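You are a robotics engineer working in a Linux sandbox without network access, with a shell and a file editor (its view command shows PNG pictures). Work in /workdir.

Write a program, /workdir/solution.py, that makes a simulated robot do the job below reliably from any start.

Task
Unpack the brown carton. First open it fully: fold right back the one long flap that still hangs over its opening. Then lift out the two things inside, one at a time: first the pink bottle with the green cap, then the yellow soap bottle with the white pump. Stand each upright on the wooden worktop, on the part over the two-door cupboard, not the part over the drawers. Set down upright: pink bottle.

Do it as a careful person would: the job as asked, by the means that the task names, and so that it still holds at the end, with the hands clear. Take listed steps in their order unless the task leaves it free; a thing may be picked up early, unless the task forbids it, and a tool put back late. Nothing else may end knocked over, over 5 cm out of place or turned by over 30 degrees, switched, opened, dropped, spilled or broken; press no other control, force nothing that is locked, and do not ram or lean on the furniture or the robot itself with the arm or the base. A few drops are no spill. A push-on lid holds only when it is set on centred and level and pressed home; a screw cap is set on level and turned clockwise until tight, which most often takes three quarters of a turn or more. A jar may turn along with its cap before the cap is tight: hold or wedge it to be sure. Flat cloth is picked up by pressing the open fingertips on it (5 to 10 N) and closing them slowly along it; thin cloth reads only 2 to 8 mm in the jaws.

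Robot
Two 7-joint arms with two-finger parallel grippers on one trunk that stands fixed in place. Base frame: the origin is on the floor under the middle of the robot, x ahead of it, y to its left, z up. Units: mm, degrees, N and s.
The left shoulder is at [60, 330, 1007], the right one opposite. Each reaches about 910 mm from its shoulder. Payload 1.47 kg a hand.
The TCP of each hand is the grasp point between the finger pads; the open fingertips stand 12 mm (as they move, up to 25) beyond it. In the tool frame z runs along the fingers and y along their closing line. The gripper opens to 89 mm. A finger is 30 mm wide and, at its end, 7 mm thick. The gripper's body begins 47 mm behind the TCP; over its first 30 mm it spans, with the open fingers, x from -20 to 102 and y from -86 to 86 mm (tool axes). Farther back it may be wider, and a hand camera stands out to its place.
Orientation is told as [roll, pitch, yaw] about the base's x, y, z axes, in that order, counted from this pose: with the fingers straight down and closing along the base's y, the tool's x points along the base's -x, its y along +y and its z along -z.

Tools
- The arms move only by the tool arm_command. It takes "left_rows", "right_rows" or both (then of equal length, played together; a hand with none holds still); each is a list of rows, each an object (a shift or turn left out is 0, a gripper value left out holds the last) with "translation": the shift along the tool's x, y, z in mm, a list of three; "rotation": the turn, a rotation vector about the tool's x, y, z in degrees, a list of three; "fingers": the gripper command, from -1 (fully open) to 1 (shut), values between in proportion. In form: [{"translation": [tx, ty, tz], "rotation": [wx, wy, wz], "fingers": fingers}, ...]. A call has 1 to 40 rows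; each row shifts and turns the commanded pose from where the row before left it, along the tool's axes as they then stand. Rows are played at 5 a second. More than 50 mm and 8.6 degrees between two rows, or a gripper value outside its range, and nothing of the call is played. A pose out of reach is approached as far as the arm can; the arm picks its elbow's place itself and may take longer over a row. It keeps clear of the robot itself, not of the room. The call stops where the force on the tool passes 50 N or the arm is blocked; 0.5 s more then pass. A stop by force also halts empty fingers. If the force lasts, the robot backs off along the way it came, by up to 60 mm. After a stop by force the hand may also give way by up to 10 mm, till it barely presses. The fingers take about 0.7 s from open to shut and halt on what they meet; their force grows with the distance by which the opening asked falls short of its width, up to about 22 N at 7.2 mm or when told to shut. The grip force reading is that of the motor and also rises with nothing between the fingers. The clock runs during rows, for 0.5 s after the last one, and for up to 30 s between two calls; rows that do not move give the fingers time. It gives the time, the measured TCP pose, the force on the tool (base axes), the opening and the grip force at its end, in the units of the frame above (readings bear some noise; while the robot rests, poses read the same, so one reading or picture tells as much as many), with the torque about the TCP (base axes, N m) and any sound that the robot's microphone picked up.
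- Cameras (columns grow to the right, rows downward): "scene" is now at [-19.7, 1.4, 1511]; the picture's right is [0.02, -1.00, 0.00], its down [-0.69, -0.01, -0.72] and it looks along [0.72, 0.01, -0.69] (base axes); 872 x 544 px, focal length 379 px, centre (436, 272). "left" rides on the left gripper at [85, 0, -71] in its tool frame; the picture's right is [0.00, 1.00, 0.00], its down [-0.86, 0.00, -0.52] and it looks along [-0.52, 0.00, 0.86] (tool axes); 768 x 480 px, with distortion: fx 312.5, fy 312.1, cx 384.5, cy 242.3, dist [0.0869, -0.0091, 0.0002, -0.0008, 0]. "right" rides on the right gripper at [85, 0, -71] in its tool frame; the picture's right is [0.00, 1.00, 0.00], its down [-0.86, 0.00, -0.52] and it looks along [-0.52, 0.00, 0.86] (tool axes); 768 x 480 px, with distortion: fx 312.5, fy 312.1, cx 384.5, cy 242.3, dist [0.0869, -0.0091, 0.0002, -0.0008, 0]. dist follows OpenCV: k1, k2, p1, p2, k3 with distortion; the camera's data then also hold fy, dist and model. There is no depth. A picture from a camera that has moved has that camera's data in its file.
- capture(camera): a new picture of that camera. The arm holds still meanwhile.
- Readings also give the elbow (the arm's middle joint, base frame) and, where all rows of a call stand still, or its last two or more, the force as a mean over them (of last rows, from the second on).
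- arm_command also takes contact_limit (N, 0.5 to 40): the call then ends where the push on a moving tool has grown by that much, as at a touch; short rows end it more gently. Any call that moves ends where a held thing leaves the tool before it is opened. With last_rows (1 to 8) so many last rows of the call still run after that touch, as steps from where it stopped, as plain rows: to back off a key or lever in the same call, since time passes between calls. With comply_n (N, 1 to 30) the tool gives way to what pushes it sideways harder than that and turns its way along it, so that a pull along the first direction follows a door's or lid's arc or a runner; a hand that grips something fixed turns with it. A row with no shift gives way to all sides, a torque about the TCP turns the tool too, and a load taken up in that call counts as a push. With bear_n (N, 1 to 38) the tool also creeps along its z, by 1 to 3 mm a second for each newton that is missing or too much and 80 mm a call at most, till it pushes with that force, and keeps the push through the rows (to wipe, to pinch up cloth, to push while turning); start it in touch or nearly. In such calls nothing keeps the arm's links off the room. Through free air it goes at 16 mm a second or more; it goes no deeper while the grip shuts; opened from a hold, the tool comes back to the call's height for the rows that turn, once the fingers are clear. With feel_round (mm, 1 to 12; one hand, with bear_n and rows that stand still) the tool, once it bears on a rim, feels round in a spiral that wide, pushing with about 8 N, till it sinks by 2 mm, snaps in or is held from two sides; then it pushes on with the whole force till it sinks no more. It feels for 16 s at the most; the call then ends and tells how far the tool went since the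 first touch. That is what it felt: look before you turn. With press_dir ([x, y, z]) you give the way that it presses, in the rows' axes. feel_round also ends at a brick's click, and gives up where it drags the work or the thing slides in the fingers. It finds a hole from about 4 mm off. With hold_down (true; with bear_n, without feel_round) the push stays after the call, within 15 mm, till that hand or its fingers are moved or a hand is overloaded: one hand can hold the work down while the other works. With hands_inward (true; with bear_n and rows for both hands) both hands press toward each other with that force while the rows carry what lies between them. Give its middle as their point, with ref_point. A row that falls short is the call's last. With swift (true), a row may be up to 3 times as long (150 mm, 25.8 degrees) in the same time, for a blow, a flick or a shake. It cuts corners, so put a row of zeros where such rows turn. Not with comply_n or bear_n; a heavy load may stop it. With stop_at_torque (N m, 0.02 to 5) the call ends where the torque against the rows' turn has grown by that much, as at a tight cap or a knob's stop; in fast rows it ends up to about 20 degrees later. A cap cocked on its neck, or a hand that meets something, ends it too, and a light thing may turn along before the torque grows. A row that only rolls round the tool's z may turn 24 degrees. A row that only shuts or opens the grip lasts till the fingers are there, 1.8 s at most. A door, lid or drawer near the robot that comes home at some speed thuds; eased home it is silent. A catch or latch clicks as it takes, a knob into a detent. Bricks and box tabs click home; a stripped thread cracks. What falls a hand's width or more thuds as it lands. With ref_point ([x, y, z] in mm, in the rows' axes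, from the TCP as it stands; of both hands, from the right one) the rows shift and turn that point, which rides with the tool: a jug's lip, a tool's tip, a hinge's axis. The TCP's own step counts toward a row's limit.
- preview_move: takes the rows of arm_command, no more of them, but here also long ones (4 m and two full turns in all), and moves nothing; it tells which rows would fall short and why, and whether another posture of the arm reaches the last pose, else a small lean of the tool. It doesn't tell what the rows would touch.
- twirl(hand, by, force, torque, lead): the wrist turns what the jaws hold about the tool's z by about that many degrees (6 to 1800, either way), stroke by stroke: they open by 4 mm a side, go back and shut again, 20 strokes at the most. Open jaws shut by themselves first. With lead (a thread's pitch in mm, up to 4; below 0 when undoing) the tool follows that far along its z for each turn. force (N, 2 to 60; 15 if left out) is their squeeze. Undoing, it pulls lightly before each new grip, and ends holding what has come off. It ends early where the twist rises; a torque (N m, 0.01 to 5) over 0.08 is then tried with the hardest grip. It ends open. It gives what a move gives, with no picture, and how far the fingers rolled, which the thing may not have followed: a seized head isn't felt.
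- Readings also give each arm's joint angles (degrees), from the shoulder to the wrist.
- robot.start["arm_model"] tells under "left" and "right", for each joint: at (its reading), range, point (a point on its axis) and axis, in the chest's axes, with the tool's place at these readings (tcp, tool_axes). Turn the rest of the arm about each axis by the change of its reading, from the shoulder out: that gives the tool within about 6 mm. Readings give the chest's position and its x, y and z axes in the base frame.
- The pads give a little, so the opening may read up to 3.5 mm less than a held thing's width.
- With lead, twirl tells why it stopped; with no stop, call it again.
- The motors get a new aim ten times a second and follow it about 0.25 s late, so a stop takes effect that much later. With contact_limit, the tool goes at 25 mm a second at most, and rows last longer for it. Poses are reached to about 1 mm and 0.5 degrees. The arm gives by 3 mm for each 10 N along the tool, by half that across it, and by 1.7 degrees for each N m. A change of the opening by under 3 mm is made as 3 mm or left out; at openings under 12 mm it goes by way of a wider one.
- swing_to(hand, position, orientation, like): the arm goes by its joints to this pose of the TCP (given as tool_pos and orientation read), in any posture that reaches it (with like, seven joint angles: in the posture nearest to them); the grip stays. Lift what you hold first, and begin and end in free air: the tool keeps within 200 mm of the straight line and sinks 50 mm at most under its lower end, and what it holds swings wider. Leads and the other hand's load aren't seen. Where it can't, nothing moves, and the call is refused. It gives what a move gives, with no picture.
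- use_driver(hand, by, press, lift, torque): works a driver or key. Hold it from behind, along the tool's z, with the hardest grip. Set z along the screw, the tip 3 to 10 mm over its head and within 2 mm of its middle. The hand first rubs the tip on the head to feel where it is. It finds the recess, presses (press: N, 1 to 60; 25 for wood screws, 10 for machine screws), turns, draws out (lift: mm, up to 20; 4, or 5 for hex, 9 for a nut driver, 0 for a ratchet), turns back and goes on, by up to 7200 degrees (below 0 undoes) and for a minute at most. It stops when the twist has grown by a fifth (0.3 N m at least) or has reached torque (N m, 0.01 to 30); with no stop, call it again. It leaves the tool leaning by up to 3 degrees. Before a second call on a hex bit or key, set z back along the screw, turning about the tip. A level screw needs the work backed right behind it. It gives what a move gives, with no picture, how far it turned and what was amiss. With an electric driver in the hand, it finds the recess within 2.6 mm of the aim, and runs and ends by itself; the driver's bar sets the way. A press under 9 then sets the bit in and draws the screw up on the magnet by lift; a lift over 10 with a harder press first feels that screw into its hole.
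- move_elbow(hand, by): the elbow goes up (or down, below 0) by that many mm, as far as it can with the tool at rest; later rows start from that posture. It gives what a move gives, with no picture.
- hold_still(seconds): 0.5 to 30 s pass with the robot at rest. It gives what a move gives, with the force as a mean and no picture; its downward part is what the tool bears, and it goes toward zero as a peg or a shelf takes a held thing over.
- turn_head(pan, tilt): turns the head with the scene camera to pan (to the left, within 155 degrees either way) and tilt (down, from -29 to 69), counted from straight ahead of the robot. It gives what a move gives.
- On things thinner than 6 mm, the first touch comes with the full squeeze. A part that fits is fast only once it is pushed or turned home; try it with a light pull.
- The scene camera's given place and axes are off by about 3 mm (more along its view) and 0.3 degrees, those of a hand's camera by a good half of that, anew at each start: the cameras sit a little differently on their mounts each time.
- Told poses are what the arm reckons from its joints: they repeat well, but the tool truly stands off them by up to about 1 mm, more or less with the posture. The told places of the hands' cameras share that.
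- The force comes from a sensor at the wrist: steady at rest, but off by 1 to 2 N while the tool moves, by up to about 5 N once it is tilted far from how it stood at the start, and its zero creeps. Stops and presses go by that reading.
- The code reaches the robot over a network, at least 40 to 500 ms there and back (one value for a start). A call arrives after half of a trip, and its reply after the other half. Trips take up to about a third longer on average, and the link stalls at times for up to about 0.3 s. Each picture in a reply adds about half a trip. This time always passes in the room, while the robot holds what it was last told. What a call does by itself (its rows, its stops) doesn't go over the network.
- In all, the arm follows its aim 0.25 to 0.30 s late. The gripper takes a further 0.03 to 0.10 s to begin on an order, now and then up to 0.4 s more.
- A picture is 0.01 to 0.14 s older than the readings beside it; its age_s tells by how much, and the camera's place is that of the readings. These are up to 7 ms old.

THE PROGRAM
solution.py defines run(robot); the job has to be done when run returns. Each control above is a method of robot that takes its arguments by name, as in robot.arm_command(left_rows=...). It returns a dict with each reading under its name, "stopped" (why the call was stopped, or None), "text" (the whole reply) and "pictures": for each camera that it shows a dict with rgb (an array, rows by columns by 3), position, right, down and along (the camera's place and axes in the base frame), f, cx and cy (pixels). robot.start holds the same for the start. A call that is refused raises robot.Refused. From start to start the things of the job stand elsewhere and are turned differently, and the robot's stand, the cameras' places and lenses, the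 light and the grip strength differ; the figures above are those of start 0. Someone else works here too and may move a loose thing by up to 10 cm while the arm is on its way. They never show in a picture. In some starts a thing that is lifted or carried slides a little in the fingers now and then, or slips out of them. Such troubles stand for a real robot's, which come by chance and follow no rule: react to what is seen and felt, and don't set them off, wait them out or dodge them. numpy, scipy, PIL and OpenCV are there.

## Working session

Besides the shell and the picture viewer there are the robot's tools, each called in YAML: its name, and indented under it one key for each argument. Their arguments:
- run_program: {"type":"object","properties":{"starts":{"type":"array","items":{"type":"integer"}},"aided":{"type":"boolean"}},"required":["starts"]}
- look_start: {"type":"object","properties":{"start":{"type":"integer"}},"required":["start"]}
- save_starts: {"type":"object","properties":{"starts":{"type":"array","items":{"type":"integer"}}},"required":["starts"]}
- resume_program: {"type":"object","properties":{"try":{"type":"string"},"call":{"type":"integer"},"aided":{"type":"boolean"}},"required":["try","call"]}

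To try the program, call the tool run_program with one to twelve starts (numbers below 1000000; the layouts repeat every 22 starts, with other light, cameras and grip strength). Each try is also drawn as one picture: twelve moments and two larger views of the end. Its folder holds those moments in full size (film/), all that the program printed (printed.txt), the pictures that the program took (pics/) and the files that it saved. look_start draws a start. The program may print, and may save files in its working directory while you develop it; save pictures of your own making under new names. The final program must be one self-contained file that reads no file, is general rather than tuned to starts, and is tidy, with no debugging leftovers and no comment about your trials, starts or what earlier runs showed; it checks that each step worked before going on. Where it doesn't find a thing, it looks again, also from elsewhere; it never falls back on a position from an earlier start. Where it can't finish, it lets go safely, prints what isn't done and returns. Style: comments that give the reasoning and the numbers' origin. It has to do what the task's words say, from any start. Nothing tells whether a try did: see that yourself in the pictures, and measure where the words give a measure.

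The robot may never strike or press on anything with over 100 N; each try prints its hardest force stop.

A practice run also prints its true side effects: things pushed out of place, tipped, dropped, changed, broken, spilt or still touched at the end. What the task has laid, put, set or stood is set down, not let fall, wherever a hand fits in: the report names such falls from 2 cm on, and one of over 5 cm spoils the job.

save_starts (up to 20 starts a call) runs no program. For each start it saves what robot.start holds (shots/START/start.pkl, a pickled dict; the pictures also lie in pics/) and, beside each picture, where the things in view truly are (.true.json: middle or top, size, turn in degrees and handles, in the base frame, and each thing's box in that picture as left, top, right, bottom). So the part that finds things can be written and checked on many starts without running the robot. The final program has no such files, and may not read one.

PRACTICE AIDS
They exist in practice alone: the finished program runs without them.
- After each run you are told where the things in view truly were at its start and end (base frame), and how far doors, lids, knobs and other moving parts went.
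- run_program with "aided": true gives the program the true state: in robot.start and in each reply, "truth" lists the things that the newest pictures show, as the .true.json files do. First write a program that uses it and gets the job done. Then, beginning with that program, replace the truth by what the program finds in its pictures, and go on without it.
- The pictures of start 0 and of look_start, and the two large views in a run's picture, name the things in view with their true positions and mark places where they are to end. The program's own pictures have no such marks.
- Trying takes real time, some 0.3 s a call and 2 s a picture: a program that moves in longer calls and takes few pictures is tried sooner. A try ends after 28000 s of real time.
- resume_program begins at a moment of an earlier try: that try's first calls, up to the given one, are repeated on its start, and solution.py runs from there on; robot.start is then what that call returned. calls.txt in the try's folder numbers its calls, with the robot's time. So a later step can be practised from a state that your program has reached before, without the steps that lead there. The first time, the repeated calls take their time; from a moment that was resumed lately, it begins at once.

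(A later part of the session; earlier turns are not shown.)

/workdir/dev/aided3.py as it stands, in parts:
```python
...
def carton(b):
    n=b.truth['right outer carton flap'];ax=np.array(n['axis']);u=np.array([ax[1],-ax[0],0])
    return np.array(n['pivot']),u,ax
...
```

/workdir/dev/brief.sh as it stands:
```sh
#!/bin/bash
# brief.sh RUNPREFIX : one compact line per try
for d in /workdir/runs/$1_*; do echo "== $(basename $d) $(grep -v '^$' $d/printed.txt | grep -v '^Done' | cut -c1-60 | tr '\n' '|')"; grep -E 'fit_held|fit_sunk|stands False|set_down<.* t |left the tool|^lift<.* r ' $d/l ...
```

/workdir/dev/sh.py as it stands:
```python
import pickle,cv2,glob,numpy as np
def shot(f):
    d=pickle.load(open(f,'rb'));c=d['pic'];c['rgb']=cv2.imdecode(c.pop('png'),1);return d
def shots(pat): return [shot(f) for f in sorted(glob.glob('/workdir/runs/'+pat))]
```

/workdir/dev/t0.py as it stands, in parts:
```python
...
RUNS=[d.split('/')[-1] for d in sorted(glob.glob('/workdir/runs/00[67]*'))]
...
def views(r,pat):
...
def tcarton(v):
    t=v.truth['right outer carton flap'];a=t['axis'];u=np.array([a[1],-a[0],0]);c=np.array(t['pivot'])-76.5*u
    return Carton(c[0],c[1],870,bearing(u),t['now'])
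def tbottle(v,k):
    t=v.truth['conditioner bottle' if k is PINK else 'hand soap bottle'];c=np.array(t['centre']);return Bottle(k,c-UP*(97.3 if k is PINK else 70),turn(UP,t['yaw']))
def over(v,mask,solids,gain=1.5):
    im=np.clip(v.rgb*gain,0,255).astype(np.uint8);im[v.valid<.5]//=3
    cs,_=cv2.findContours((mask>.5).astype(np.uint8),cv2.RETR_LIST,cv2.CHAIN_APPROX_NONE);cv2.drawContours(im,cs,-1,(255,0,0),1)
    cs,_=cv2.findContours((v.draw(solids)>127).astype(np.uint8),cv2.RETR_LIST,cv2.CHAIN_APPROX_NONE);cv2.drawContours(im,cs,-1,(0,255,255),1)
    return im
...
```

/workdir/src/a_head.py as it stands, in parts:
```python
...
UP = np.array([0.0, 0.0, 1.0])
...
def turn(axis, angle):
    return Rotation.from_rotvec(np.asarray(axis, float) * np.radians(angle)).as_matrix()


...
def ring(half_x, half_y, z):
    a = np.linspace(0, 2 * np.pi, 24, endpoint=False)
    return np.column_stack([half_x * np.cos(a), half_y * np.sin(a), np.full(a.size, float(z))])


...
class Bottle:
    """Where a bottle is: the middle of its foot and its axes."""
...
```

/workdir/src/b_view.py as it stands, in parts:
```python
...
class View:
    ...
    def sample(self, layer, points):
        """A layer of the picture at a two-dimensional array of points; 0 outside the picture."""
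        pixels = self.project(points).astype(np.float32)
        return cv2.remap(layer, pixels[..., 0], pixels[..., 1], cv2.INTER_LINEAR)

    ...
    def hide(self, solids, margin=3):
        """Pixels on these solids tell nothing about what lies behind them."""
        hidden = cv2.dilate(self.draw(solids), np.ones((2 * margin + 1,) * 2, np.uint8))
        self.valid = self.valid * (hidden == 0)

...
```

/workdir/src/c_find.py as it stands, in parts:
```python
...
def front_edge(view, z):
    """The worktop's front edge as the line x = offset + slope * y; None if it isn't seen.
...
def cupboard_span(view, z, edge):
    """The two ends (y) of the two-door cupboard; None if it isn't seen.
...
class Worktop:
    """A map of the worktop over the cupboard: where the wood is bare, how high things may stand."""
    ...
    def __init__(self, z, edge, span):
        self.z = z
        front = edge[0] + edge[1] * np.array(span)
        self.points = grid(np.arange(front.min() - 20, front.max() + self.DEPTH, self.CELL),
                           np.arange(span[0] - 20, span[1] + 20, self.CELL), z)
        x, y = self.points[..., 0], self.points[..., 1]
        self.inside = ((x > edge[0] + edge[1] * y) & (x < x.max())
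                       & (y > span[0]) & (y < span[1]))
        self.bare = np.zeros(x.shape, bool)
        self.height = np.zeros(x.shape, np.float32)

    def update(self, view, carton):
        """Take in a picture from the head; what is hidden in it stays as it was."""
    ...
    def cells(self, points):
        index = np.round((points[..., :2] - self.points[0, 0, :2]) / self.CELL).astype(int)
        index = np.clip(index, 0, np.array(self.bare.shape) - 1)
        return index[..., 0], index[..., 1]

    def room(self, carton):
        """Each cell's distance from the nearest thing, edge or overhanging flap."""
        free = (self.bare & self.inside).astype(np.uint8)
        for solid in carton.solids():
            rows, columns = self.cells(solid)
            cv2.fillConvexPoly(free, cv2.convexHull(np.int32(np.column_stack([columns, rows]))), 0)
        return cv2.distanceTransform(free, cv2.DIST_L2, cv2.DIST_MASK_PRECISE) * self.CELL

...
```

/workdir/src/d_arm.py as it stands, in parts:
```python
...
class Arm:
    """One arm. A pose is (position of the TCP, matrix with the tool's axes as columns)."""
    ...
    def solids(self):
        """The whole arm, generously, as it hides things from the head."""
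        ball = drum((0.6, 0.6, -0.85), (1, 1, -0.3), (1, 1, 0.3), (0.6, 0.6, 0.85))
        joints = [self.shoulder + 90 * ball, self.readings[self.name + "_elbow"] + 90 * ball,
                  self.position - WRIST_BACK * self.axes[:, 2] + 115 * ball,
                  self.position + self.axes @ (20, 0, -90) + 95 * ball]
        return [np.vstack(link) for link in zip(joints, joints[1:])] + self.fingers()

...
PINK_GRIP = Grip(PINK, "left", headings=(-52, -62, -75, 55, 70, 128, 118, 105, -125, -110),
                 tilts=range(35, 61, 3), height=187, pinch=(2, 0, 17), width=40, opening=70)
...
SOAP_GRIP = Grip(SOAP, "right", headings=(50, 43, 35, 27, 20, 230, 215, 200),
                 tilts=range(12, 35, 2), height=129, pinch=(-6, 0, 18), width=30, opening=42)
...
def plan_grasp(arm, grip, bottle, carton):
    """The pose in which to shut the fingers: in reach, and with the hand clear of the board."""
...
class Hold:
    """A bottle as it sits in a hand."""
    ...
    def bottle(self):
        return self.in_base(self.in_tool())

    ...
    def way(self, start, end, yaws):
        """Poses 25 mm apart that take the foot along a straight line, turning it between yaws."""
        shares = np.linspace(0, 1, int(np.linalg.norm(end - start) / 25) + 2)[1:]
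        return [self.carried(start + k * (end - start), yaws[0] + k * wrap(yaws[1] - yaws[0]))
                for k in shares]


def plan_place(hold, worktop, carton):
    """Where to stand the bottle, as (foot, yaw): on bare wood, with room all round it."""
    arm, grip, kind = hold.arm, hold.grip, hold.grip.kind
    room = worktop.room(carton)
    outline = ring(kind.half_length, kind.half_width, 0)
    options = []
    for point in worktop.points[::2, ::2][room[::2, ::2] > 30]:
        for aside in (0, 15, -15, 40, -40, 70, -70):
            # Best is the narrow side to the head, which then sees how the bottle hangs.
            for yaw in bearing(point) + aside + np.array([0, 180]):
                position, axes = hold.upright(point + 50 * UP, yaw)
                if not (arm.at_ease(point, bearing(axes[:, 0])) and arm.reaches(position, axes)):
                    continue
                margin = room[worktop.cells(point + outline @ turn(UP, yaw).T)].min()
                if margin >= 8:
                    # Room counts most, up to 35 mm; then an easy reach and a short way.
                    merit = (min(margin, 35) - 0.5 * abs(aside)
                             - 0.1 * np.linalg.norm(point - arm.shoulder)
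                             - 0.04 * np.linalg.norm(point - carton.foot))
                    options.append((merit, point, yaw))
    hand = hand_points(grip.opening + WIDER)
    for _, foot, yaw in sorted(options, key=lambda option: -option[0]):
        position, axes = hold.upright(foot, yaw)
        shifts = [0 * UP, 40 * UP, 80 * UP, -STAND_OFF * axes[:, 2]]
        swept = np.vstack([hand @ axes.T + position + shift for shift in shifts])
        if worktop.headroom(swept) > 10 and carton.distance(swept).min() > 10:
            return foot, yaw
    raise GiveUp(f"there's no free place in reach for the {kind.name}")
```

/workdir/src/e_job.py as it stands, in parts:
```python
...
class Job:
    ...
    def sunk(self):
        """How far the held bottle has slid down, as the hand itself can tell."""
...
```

run_program:
  starts: [103,109,108,105]

```text
start 103: the program ran to its end; ended at 113 s after 69 calls; force stops 0; side effects: none; picture: runs/015_start103/film.png
truly, at the start (base frame, mm): right outer carton flap middle [654.0, -50.0, 1076.0], turned to 35.0 degrees (shut 0.0, open 170.0); conditioner bottle middle [608.0, 0.0, 972.0], turned 0.0 degrees; hand soap bottle middle [608.0, -100.0, 945.0], turned 0.0 degrees; left outer carton flap middle [494.0, -50.0, 1060.0], turned to 170.0 degrees (shut 0.0, open 170.0); front inner carton flap middle [608.0, -201.0, 1056.0], turned to 170.0 degrees (shut 0.0, open 170.0); soap pump middle [602.0, -104.0, 1033.0], slid to -0.0 (shut 0.0, open 13.0); conditioner bottle flip lid middle [608.0, 0.0, 1075.0], turned to -0.0 degrees (shut 0.0, open 150.0); rear inner carton flap middle [608.0, 101.0, 1056.0], turned to 170.0 degrees (shut 0.0, open 170.0); printed carton middle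 [608.0, -50.0, 961.0], turned 0.0 degrees
truly, at the end (base frame, mm): right outer carton flap middle [722.0, -50.0, 1060.0], turned to 170.0 degrees (shut 0.0, open 170.0); conditioner bottle middle [584.0, 355.0, 967.0], turned 32.0 degrees; hand soap bottle middle [583.0, -320.0, 940.0], turned -29.0 degrees; conditioner bottle flip lid middle [585.0, 354.0, 1070.0], turned to -0.0 degrees (shut 0.0, open 150.0); soap pump middle [576.0, -320.0, 1028.0], slid to -0.0 (shut 0.0, open 13.0); front inner carton flap middle [608.0, -201.0, 1056.0], turned to 170.0 degrees (shut 0.0, open 170.0); left outer carton flap middle [494.0, -50.0, 1060.0], turned to 170.0 degrees (shut 0.0, open 170.0)
truly, parts that move: right outer carton flap turns from 0 (shut) to 170 (open) degrees: 35 at the start, 35 to 170 on the way, 170 at the end; left outer carton flap turns from 0 (shut) to 170 (open) degrees: 170 at the start, 170 to 170 on the way, 170 at the end; front inner carton flap turns from 0 (shut) to 170 (open) degrees: 170 at the start, 170 to 170 on the way, 170 at the end; soap pump slides from 0 (shut) to 13 (open) mm: -0 at the start, -0 to -0 on the way, -0 at the end; conditioner bottle flip lid turns from 0 (shut) to 150 (open) degrees: -0 at the start, -0 to 0.1 on the way, -0 at the end; rear inner carton flap turns from 0 (shut) to 170 (open) degrees: 170 at the start, 170 to 170 on the way, 170 at the end; spray bottle trigger turns from 0 (shut) to 20 (open) degrees: -0 at the start, -0 to -0 on the way, -0 at the end; print key slides from 0 (shut) to 2 (open) mm: -0 at the start, -0 to -0 on the way, -0 at the end
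Done: the carton is open and both bottles stand on the worktop over the cupboard.

start 109: the program ran to its end; ended at 79 s after 55 calls; force stops 0; side effects: conditioner tipped; picture: runs/015_start109/film.png
truly, at the start (base frame, mm): right outer carton flap middle [805.0, -50.0, 1076.0], turned to 35.0 degrees (shut 0.0, open 170.0); conditioner bottle middle [759.0, 0.0, 972.0], turned 0.0 degrees; hand soap bottle middle [759.0, -100.0, 945.0], turned 0.0 degrees; left outer carton flap middle [645.0, -50.0, 1060.0], turned to 170.0 degrees (shut 0.0, open 170.0)
truly, at the end (base frame, mm): right outer carton flap middle [873.0, -50.0, 1060.0], turned to 170.0 degrees (shut 0.0, open 170.0); conditioner bottle middle [683.0, 270.0, 893.0], turned 53.0 degrees; hand soap bottle middle [759.0, -100.0, 945.0], turned 0.0 degrees
truly, parts that move: right outer carton flap turns from 0 (shut) to 170 (open) degrees: 35 at the start, 35 to 170 on the way, 170 at the end; left outer carton flap turns from 0 (shut) to 170 (open) degrees: 170 at the start, 170 to 170 on the way, 170 at the end; conditioner bottle flip lid turns from 0 (shut) to 150 (open) degrees: -0 at the start, -0 to 0.1 on the way, 0 at the end; soap pump slides from 0 (shut) to 13 (open) mm: -0 at the start, -0 to -0 on the way, -0 at the end; front inner carton flap turns from 0 (shut) to 170 (open) degrees: 170 at the start, 170 to 170 on the way, 170 at the end; rear inner carton flap turns from 0 (shut) to 170 (open) degrees: 170 at the start, 170 to 170 on the way, 170 at the end; spray bottle trigger turns from 0 (shut) to 20 (open) degrees: -0 at the start, -0 to -0 on the way, -0 at the end; print key slides from 0 (shut) to 2 (open) mm: -0 at the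 start, -0 to -0 on the way, -0 at the end
The pink bottle slipped out of the fingers; taking it again.
Stopped, as the pink bottle fell out of the fingers. Not done: stand the pink bottle on the worktop; stand the soap bottle on the worktop.

start 108: the program ran to its end; ended at 125 s after 69 calls; force stops 0; side effects: none; picture: runs/015_start108/film.png
truly, at the start (base frame, mm): right outer carton flap middle [712.0, -50.0, 1076.0], turned to 35.0 degrees (shut 0.0, open 170.0); conditioner bottle middle [666.0, 0.0, 972.0], turned 0.0 degrees; hand soap bottle middle [666.0, -100.0, 945.0], turned 0.0 degrees; left outer carton flap middle [552.0, -50.0, 1060.0], turned to 170.0 degrees (shut 0.0, open 170.0); front inner carton flap middle [666.0, -201.0, 1056.0], turned to 170.0 degrees (shut 0.0, open 170.0); soap pump middle [660.0, -104.0, 1033.0], slid to -0.0 (shut 0.0, open 13.0); conditioner bottle flip lid middle [666.0, 0.0, 1075.0], turned to -0.0 degrees (shut 0.0, open 150.0); rear inner carton flap middle [666.0, 101.0, 1056.0], turned to 170.0 degrees (shut 0.0, open 170.0); printed carton middle [666.0, -50.0, 961.0], turned 0.0 degrees
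truly, at the end (base frame, mm): right outer carton flap middle [780.0, -50.0, 1060.0], turned to 170.0 degrees (shut 0.0, open 170.0); conditioner bottle middle [585.0, 348.0, 967.0], turned 36.0 degrees; hand soap bottle middle [594.0, -310.0, 940.0], turned -27.0 degrees; conditioner bottle flip lid middle [585.0, 349.0, 1070.0], turned to -0.0 degrees (shut 0.0, open 150.0); soap pump middle [587.0, -311.0, 1028.0], slid to -0.0 (shut 0.0, open 13.0); front inner carton flap middle [666.0, -201.0, 1056.0], turned to 170.0 degrees (shut 0.0, open 170.0)
truly, parts that move: right outer carton flap turns from 0 (shut) to 170 (open) degrees: 35 at the start, 35 to 170 on the way, 170 at the end; left outer carton flap turns from 0 (shut) to 170 (open) degrees: 170 at the start, 170 to 170 on the way, 170 at the end; front inner carton flap turns from 0 (shut) to 170 (open) degrees: 170 at the start, 170 to 170 on the way, 170 at the end; soap pump slides from 0 (shut) to 13 (open) mm: -0 at the start, -0 to -0 on the way, -0 at the end; conditioner bottle flip lid turns from 0 (shut) to 150 (open) degrees: -0 at the start, -0 to 0.1 on the way, -0 at the end; rear inner carton flap turns from 0 (shut) to 170 (open) degrees: 170 at the start, 170 to 170 on the way, 170 at the end; spray bottle trigger turns from 0 (shut) to 20 (open) degrees: -0 at the start, -0 to -0 on the way, -0 at the end; print key slides from 0 (shut) to 2 (open) mm: -0 at the start, -0 to -0 on the way, -0 at the end
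Done: the carton is open and both bottles stand on the worktop over the cupboard.

start 105: the program ran to its end; ended at 103 s after 71 calls; force stops 0; side effects: none; picture: runs/015_start105/film.png
truly, at the start (base frame, mm): right outer carton flap middle [743.0, -100.0, 1076.0], turned to 35.0 degrees (shut 0.0, open 170.0); conditioner bottle middle [697.0, -50.0, 972.0], turned 0.0 degrees; hand soap bottle middle [697.0, -150.0, 945.0], turned 0.0 degrees; left outer carton flap middle [583.0, -100.0, 1060.0], turned to 170.0 degrees (shut 0.0, open 170.0); rear inner carton flap middle [697.0, 51.0, 1056.0], turned to 170.0 degrees (shut 0.0, open 170.0); conditioner bottle flip lid middle [697.0, -50.0, 1075.0], turned to -0.0 degrees (shut 0.0, open 150.0); front inner carton flap middle [697.0, -251.0, 1056.0], turned to 170.0 degrees (shut 0.0, open 170.0); soap pump middle [691.0, -154.0, 1033.0], slid to -0.0 (shut 0.0, open 13.0)
truly, at the end (base frame, mm): right outer carton flap middle [811.0, -100.0, 1060.0], turned to 170.0 degrees (shut 0.0, open 170.0); conditioner bottle middle [583.0, 305.0, 967.0], turned 25.0 degrees; hand soap bottle middle [599.0, -356.0, 940.0], turned -23.0 degrees; conditioner bottle flip lid middle [584.0, 305.0, 1070.0], turned to -0.0 degrees (shut 0.0, open 150.0); soap pump middle [592.0, -357.0, 1028.0], slid to -0.0 (shut 0.0, open 13.0); left outer carton flap middle [583.0, -100.0, 1060.0], turned to 170.0 degrees (shut 0.0, open 170.0); front inner carton flap middle [697.0, -251.0, 1056.0], turned to 170.0 degrees (shut 0.0, open 170.0)
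truly, parts that move: right outer carton flap turns from 0 (shut) to 170 (open) degrees: 35 at the start, 35 to 170 on the way, 170 at the end; left outer carton flap turns from 0 (shut) to 170 (open) degrees: 170 at the start, 170 to 170 on the way, 170 at the end; rear inner carton flap turns from 0 (shut) to 170 (open) degrees: 170 at the start, 170 to 170 on the way, 170 at the end; conditioner bottle flip lid turns from 0 (shut) to 150 (open) degrees: -0 at the start, -0 to 0.2 on the way, -0 at the end; front inner carton flap turns from 0 (shut) to 170 (open) degrees: 170 at the start, 170 to 170 on the way, 170 at the end; soap pump slides from 0 (shut) to 13 (open) mm: -0 at the start, -0 to -0 on the way, -0 at the end; spray bottle trigger turns from 0 (shut) to 20 (open) degrees: -0 at the start, -0 to -0 on the way, -0 at the end; print key slides from 0 (shut) to 2 (open) mm: -0 at the start, -0 to -0 on the way, -0 at the end
Done: the carton is open and both bottles stand on the worktop over the cupboard.
```

```bash
cd /workdir && dev/brief.sh 015; grep -E 'lift<|carry|set_down' runs/015_start109/log.txt | cut -c1-200
```

```text
== 015_start103 
s3.9 s3.7 s3.9 s4.6 s3.6 s4.7  H[-1.01, 0.91, 0.81]  H[-1.62, 0.41, 0.83] DOWN z1070.0 op40.4 stopped o30 o30 o30 o30 o30  H[3.6, 1.4, 0.79]  H[-0.14, 1.43, 0.8] DOWN z1018.8 op30.8 stopped 
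== 015_start105 
s1.4 s3.5 s3.2 s3.8 s4.2 s4.2  H[-2.49, -3.41, 0.78]  H[-1.44, -3.78, 0.8] DOWN z1071.4 op40.5 stopped o30 o30 o30 o30 o30  H[8.17, 0.01, 0.74]  H[-1.37, -0.34, 0.82] DOWN z1038.1 op32.1 stopped  H[16.06, -1.54, 0.79] DOWN z1037.6 op24.3 stopped 
== 015_start108 
s3.4 s3.7 s4.7 s5.3 s5.5 s5.2  H[2.4, 2.76, 0.8]  H[3.45, 2.79, 0.8] DOWN z1072.1 op40.5 stopped o30 o30 o30 o30 o30  H[5.45, 1.7, 0.78]  H[-0.42, 0.46, 0.77] DOWN z1021.5 op30.4 stopped 
== 015_start109 The pink bottle slipped out of the fingers; taking it again.|Stopped, as the pink bottle fell out of the fingers. Not don|
s4.3 LOST:lift z1115 s2.3 s3.2 s3.3 s3.4 s4.0 s3.4  H[1.78, 3.53, 0.78] LOST:carry z1193 
lift<unpack l 3 t 47.7 [750.6, 7.4, 1115.2] [-0.2, 34.9, 129.0] F [-0.1, -0.3, 0.2] op 0.0 q [ 21  41  -2  47  20  62 -35] stopped in row 3 (left hand): the held thing left the tool; the commanded pos
lift<unpack l 3 t 60.4 [750.1, 4.2, 1116.4] [0.1, 35.4, 127.0] F [0.2, -0.2, -3.4] op 40.9 q [ 20  42   1  46  20  63 -37] 
lift<unpack l 2 t 62.3 [739.7, 10.8, 1161.0] [-1.9, 38.1, 125.9] F [0.1, -0.3, -3.3] op 40.9 q [ 20  37   1  48  20  63 -37] 
lift<unpack l 2 t 63.5 [729.9, 14.6, 1207.0] [-3.7, 40.8, 124.7] F [0.1, 0.0, -3.0] op 40.9 q [ 19  34   2  46  20  64 -37] 
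lift<unpack l 2 t 64.6 [719.0, 20.4, 1250.1] [-6.7, 43.9, 122.7] F [0.6, -0.3, -3.6] op 40.9 q [ 19  31   2  47  20  63 -37] 
lift<unpack l 2 t 65.8 [705.3, 25.9, 1296.2] [-9.6, 47.7, 120.1] F [0.4, -0.1, -3.5] op 40.9 q [ 18  27   3  47  21  62 -38] 
carry<carry_over l 17 t 69.9 [582.5, 351.2, 1296.8] [0.2, 35.1, 156.1] F [0.3, -0.5, -3.5] op 40.9 q [  1  -6 -10  82  18  75 -34] 
carry<set_down l 8 t 71.5 [583.3, 351.8, 1193.2] [0.2, 35.1, 156.6] F [-0.1, -0.2, -0.2] op 0.0 q [  6 -13 -13 106  18  57 -37] stopped in row 5 (left hand): the held thing left the tool; the commande
```

View /workdir/runs/015_start109/film.png

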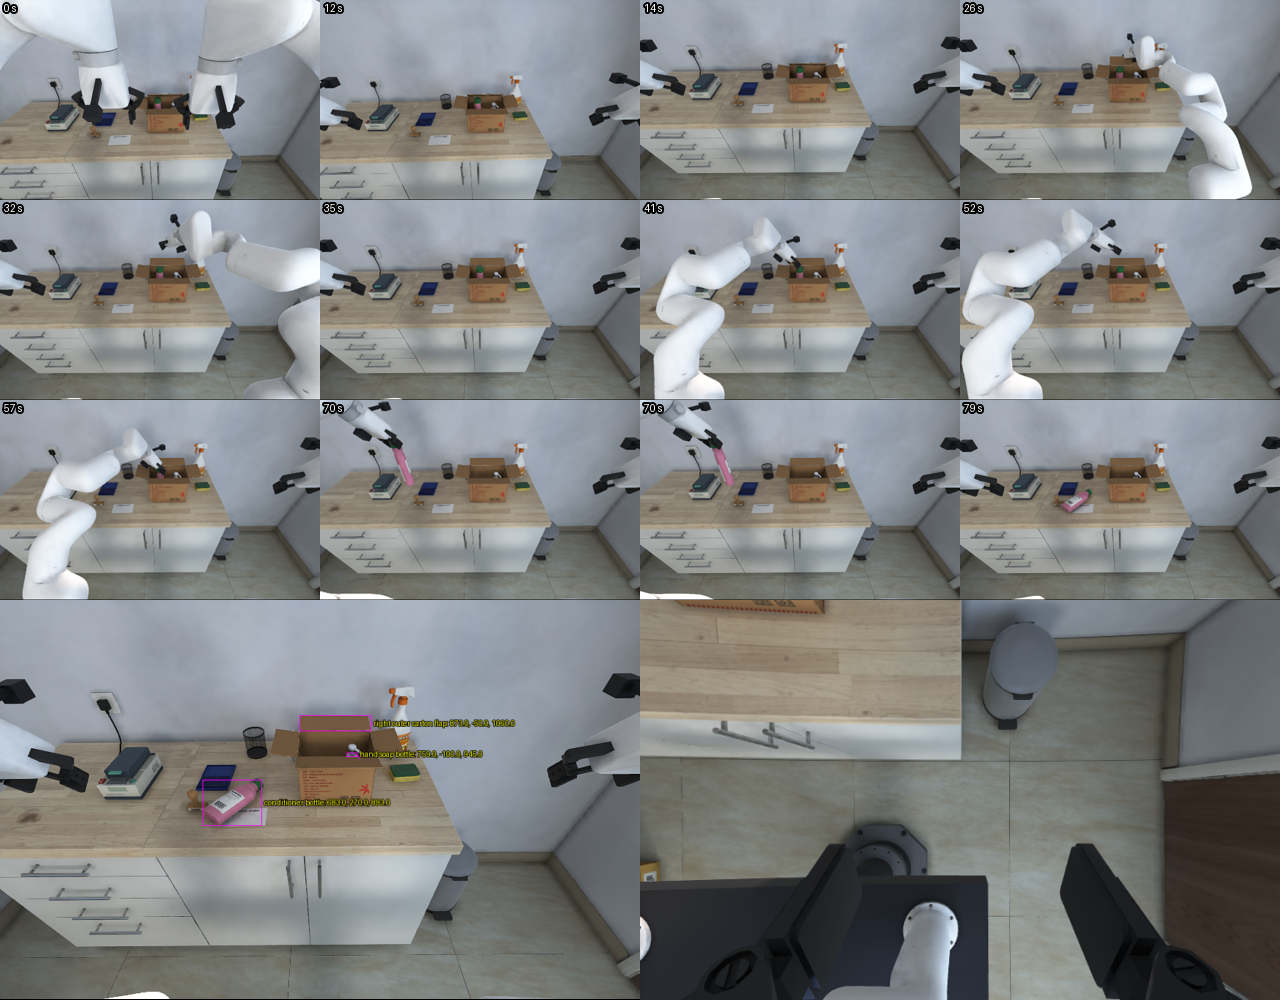

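```bash
cd /workdir
cat /tmp/t8.py
```

```text
exec(open('/workdir/dev/t0.py').read());exec(open('/workdir/src/d_arm.py').read())
import time
for r in RUNS:
    v=views(r,'04_*')[0];c=tcarton(v);e=front_edge(v,c.z);W=Worktop(c.z,e,cupboard_span(v,c.z,e));W.update(v,c);o=''
    for g in(PINK_GRIP,SOAP_GRIP):
        arm=Arm(None,v.read,g.hand);b=tbottle(v,g.kind);t0=time.time();p,R=plan_grasp(arm,g,b,c);t1=time.time();h=Hold(arm,g,b,(p,R));f,y=plan_place(h,W,c);t2=time.time()
        top=h.carried(b.foot+218*UP,0);lean=np.degrees(np.arccos((top[1]@h.in_tool().axes)[2,2]))
        o+=f' | hd {bearing(R[:,0]):.0f} tilt {np.degrees(np.arccos(-R[2,2])):.0f} gap {c.distance(hand_points(g.opening)@R.T+p).min():.1f} lean {lean:.0f} spot {f[:2]-tworktop(v)+[798,0]} yaw {y:.0f} room {W.room(c)[W.cells(f)]:.0f} {t1-t0:.1f} {t2-t1:.1f}'
    print(r.ljust(12),o)
```

```bash
cd /workdir && python - <<'P'
def sub(f,a,b):
    s=open(f).read();assert s.count(a)==1,(f,a,s.count(a));open(f,'w').write(s.replace(a,b))
sub('src/c_find.py','''        self.inside = ((x > edge[0] + edge[1] * y) & (x < x.max())
                       & (y > span[0]) & (y < span[1]))
''','''        self.setback = x - edge[0] - edge[1] * y        # from the front edge
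        self.inside = (self.setback > 0) & (x < x.max()) & (y > span[0]) & (y < span[1])
''')
sub('src/d_arm.py','''                    # Room counts most, up to 35 mm; then an easy reach and a short way.
                    merit = (min(margin, 35) - 0.5 * abs(aside)
                             - 0.1 * np.linalg.norm(point - arm.shoulder)
                             - 0.04 * np.linalg.norm(point - carton.foot))
''','''                    # Room counts most, up to 30 mm. In case the bottle should fall, the way is
                    # best short and the place a bottle's length back from the edge.
                    merit = (min(margin, 30) - 0.4 * abs(aside)
                             - 0.08 * np.linalg.norm((point - start)[:2])
                             + 0.1 * min(worktop.setback[worktop.cells(point)], kind.height))
''')
sub('src/d_arm.py','''def plan_place(hold, worktop, carton):
    """Where to stand the bottle, as (foot, yaw): on bare wood, with room all round it."""''','''def plan_place(hold, start, worktop, carton):
    """Where to stand the bottle, as (foot, yaw): on bare wood, with room all round it."""''')
P
cat > /tmp/t8.py <<'P'
exec(open('/workdir/dev/t0.py').read());exec(open('/workdir/src/d_arm.py').read())
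import time
ims=[]
for r in RUNS:
    v=views(r,'04_*')[0];c=tcarton(v);e=front_edge(v,c.z);W=Worktop(c.z,e,cupboard_span(v,c.z,e));W.update(v,c);o='';sol=[]
    for g in(PINK_GRIP,SOAP_GRIP):
        arm=Arm(None,v.read,g.hand);b=tbottle(v,g.kind);t0=time.time();p,R=plan_grasp(arm,g,b,c);t1=time.time();h=Hold(arm,g,b,(p,R));f,y=plan_place(h,b.foot,W,c);t2=time.time()
        o+=f' | spot {f[:2]} way {np.linalg.norm(f-b.foot):.0f} back {W.setback[W.cells(f)]:.0f} yaw {y:.0f} room {W.room(c)[W.cells(f)]:.0f} {t2-t1:.1f}'
        B=Bottle(g.kind,f,turn(UP,y));sol+=B.body+B.top
    print(r.ljust(12),o)
    ims.append(over(v,v.valid*0,sol,1.2)[90:350,190:690])
from PIL import Image
Image.fromarray(np.vstack([np.hstack(ims[i:i+3]) for i in (0,3,6)])).save('/workdir/viz/t8.png')
P
python /tmp/t8.py
```

```text
006_start11   | spot [750. 165.] way 261 back 236 yaw 12 room 58 0.5 | spot [ 582. -371.] way 222 back 68 yaw -33 room 64 0.4
006_start18   | spot [727. 143.] way 194 back 216 yaw 11 room 56 0.9 | spot [ 599. -321.] way 215 back 84 yaw -28 room 64 0.8
006_start21   | spot [758. 196.] way 196 back 244 yaw 14 room 56 0.8 | spot [ 718. -308.] way 212 back 204 yaw -23 room 68 0.8
006_start9    | spot [736. 276.] way 197 back 220 yaw 21 room 59 0.8 | spot [ 688. -228.] way 211 back 172 yaw -18 room 68 0.8
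007_start1    | spot [744. 199.] way 207 back 228 yaw 15 room 60 0.6 | spot [ 648. -321.] way 224 back 132 yaw -26 room 68 0.6
007_start10   | spot [739.1 240. ] way 275 back 225 yaw 18 room 54 0.4 | spot [ 587.1 -320. ] way 221 back 68 yaw -29 room 60 0.4
007_start12   | spot [748. 164.] way 196 back 228 yaw 12 room 56 0.8 | spot [ 628. -324.] way 218 back 108 yaw -27 room 63 0.7
007_start2    | spot [746. 147.] way 212 back 228 yaw 11 room 60 0.6 | spot [ 634. -373.] way 225 back 116 yaw -30 room 76 0.6
007_start3    | spot [798. 195.] way 218 back 228 yaw 14 room 59 0.5 | spot [ 662. -317.] way 221 back 92 yaw -26 room 80 0.5
007_start4    | spot [743.1 196. ] way 213 back 233 yaw 15 room 57 0.5 | spot [ 615.1 -324. ] way 229 back 100 yaw -28 room 68 0.5
007_start5    | spot [739.2 223. ] way 254 back 233 yaw 17 room 57 0.5 | spot [ 587.2 -321. ] way 223 back 76 yaw -29 room 68 0.4
007_start6    | spot [744. 241.] way 279 back 230 yaw 18 room 56 0.5 | spot [ 576. -327.] way 229 back 67 yaw -30 room 65 0.4
007_start7    | spot [734. 245.] way 201 back 228 yaw 18 room 56 0.6 | spot [ 638. -267.] way 222 back 132 yaw -23 room 68 0.6
007_start8    | spot [732. 268.] way 197 back 220 yaw 20 room 59 0.7 | spot [ 684. -236.] way 212 back 172 yaw -19 room 68 0.8
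```

View /workdir/viz/t8.png

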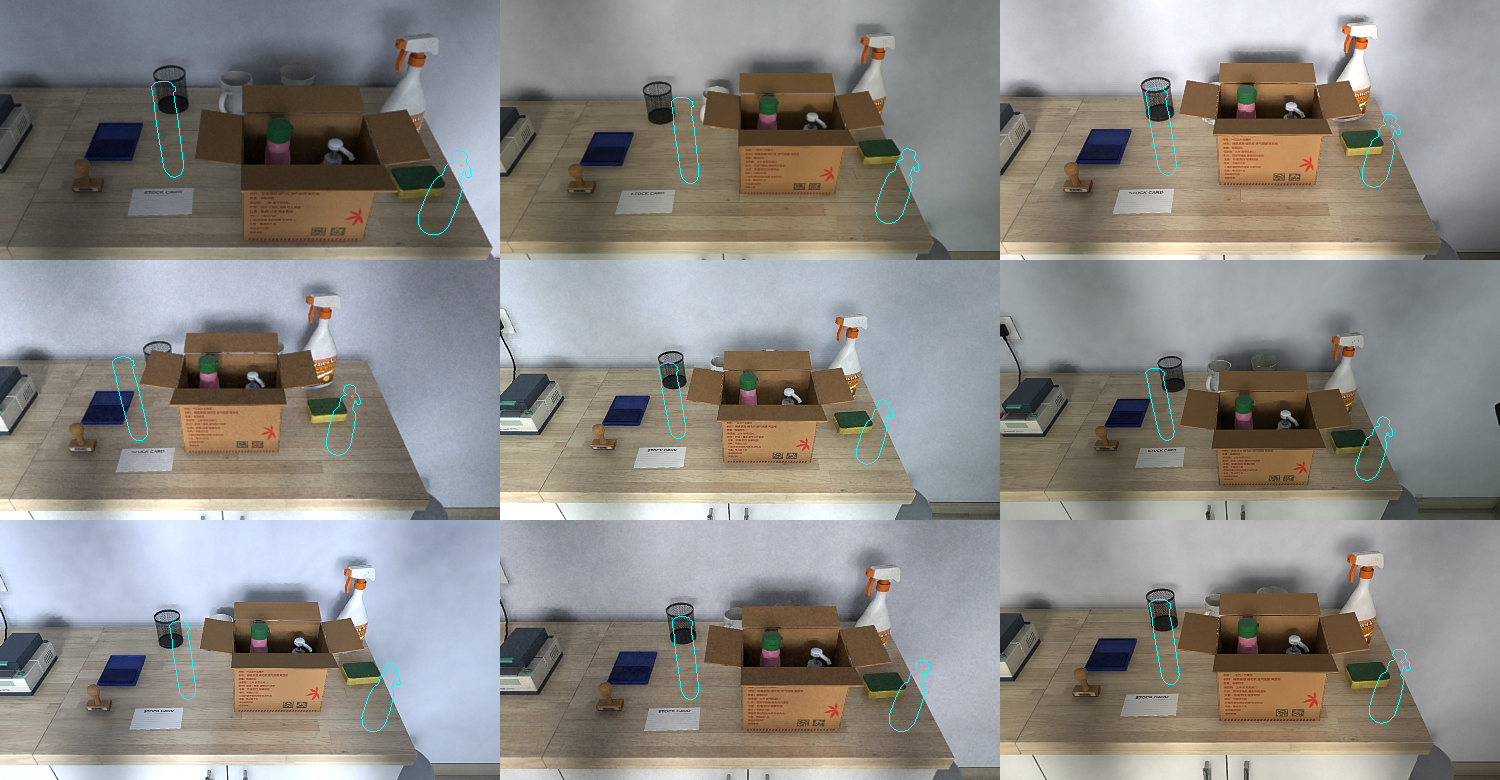

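```bash
cd /workdir && python - <<'P'
def sub(f,a,b):
    s=open(f).read();assert s.count(a)==1,(f,a,s.count(a));open(f,'w').write(s.replace(a,b))
sub('src/c_find.py','''        self.setback = x - edge[0] - edge[1] * y        # from the front edge
        self.inside = (self.setback > 0) & (x < x.max()) & (y > span[0]) & (y < span[1])
''','''        # How far each cell lies from the front edge and the two ends.
        self.setback = np.min([x - edge[0] - edge[1] * y, y - span[0], span[1] - y], axis=0)
        self.inside = (self.setback > 0) & (x < x.max())
''')
P
cat > /tmp/t10.py <<'P'
exec(open('/workdir/dev/t0.py').read());exec(open('/workdir/src/d_arm.py').read())
import copy
for r in RUNS:
    v=views(r,'04_*')[0];c=tcarton(v);e=front_edge(v,c.z);W=Worktop(c.z,e,cupboard_span(v,c.z,e));W.update(v,c);o=''
    L=views(r,'*lifted*')
    for i,g in enumerate((PINK_GRIP,SOAP_GRIP)):
        arm=Arm(None,v.read,g.hand);b=tbottle(v,g.kind);p,R=plan_grasp(arm,g,b,c);h=Hold(arm,g,b,(p,R));f,y=plan_place(h,b.foot,W,c)
        o+=f' | {f[:2]} room {W.room(c)[W.cells(f)]:.0f}'
        for u in L[2*i:2*i+2]:
            a=Arm(None,u.read,g.hand);h.arm=a;W2=copy.deepcopy(W)
            u.hide((a.solids() if u.cam=='scene' else [])+h.bottle.body+h.bottle.top+c.solids(),margin=6);W2.update(u,c)
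            disc=(f+np.vstack([ring(k,k,0) for k in (10,25,40)]))[None]
            o+=f' {u.cam} seen {(u.sample(u.valid,disc)>.99).mean():.1f} room {W2.room(c)[W2.cells(f)]:.0f}'
    print(r.ljust(12),o)
P
python /tmp/t10.py
```

```text
006_start11   | [750. 165.] room 58 left seen 0.8 room 72 scene seen 0.9 room 58 | [ 582. -371.] room 64 right seen 0.0 room 64 scene seen 0.9 room 64
006_start18   | [727. 143.] room 56 left seen 0.0 room 56 scene seen 1.0 room 56 | [ 591. -313.] room 68 right seen 0.0 room 68 scene seen 1.0 room 68
006_start21   | [758. 196.] room 56 left seen 0.0 room 56 scene seen 1.0 room 56 | [ 630. -276.] room 67 right seen 0.0 room 67 scene seen 1.0 room 67
006_start9    | [736. 276.] room 59 left seen 0.0 room 59 scene seen 1.0 room 58 | [ 688. -228.] room 68 right seen 0.0 room 68 scene seen 1.0 room 68
007_start1    | [744. 199.] room 60 left seen 0.0 room 60 scene seen 1.0 room 60 | [ 624. -305.] room 68 right seen 0.0 room 68 scene seen 1.0 room 68
007_start10   | [739.1 240. ] room 54 left seen 0.8 room 68 scene seen 0.8 room 54 | [ 587.1 -320. ] room 60 right seen 0.0 room 60 scene seen 1.0 room 60
007_start12   | [748. 164.] room 56 left seen 0.0 room 56 scene seen 1.0 room 56 | [ 604. -308.] room 66 right seen 0.0 room 66 scene seen 1.0 room 66
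007_start2    | [746. 147.] room 60 left seen 0.0 room 60 scene seen 1.0 room 60 | [ 602. -365.] room 76 right seen 0.0 room 76 scene seen 0.9 room 76
007_start3    | [798. 195.] room 59 left seen 0.0 room 49 scene seen 1.0 room 59 | [ 662. -317.] room 80 right seen 0.0 room 80 scene seen 1.0 room 80
007_start4    | [743.1 196. ] room 57 left seen 0.0 room 57 scene seen 1.0 room 57 | [ 591.1 -308. ] room 68 right seen 0.0 room 68 scene seen 1.0 room 68
007_start5    | [739.2 223. ] room 57 left seen 0.4 room 75 scene seen 0.9 room 57 | [ 587.2 -321. ] room 68 right seen 0.0 room 68 scene seen 1.0 room 68
007_start6    | [744. 241.] room 56 left seen 0.9 room 72 scene seen 0.9 room 56 | [ 576. -327.] room 65 right seen 0.0 room 65 scene seen 1.0 room 66
007_start7    | [734. 245.] room 56 left seen 0.0 room 56 scene seen 1.0 room 56 | [ 622. -251.] room 64 right seen 0.0 room 64 scene seen 1.0 room 64
007_start8    | [732. 268.] room 59 left seen 0.0 room 59 scene seen 1.0 room 59 | [ 684. -236.] room 68 right seen 0.0 room 68 scene seen 1.0 room 68
```

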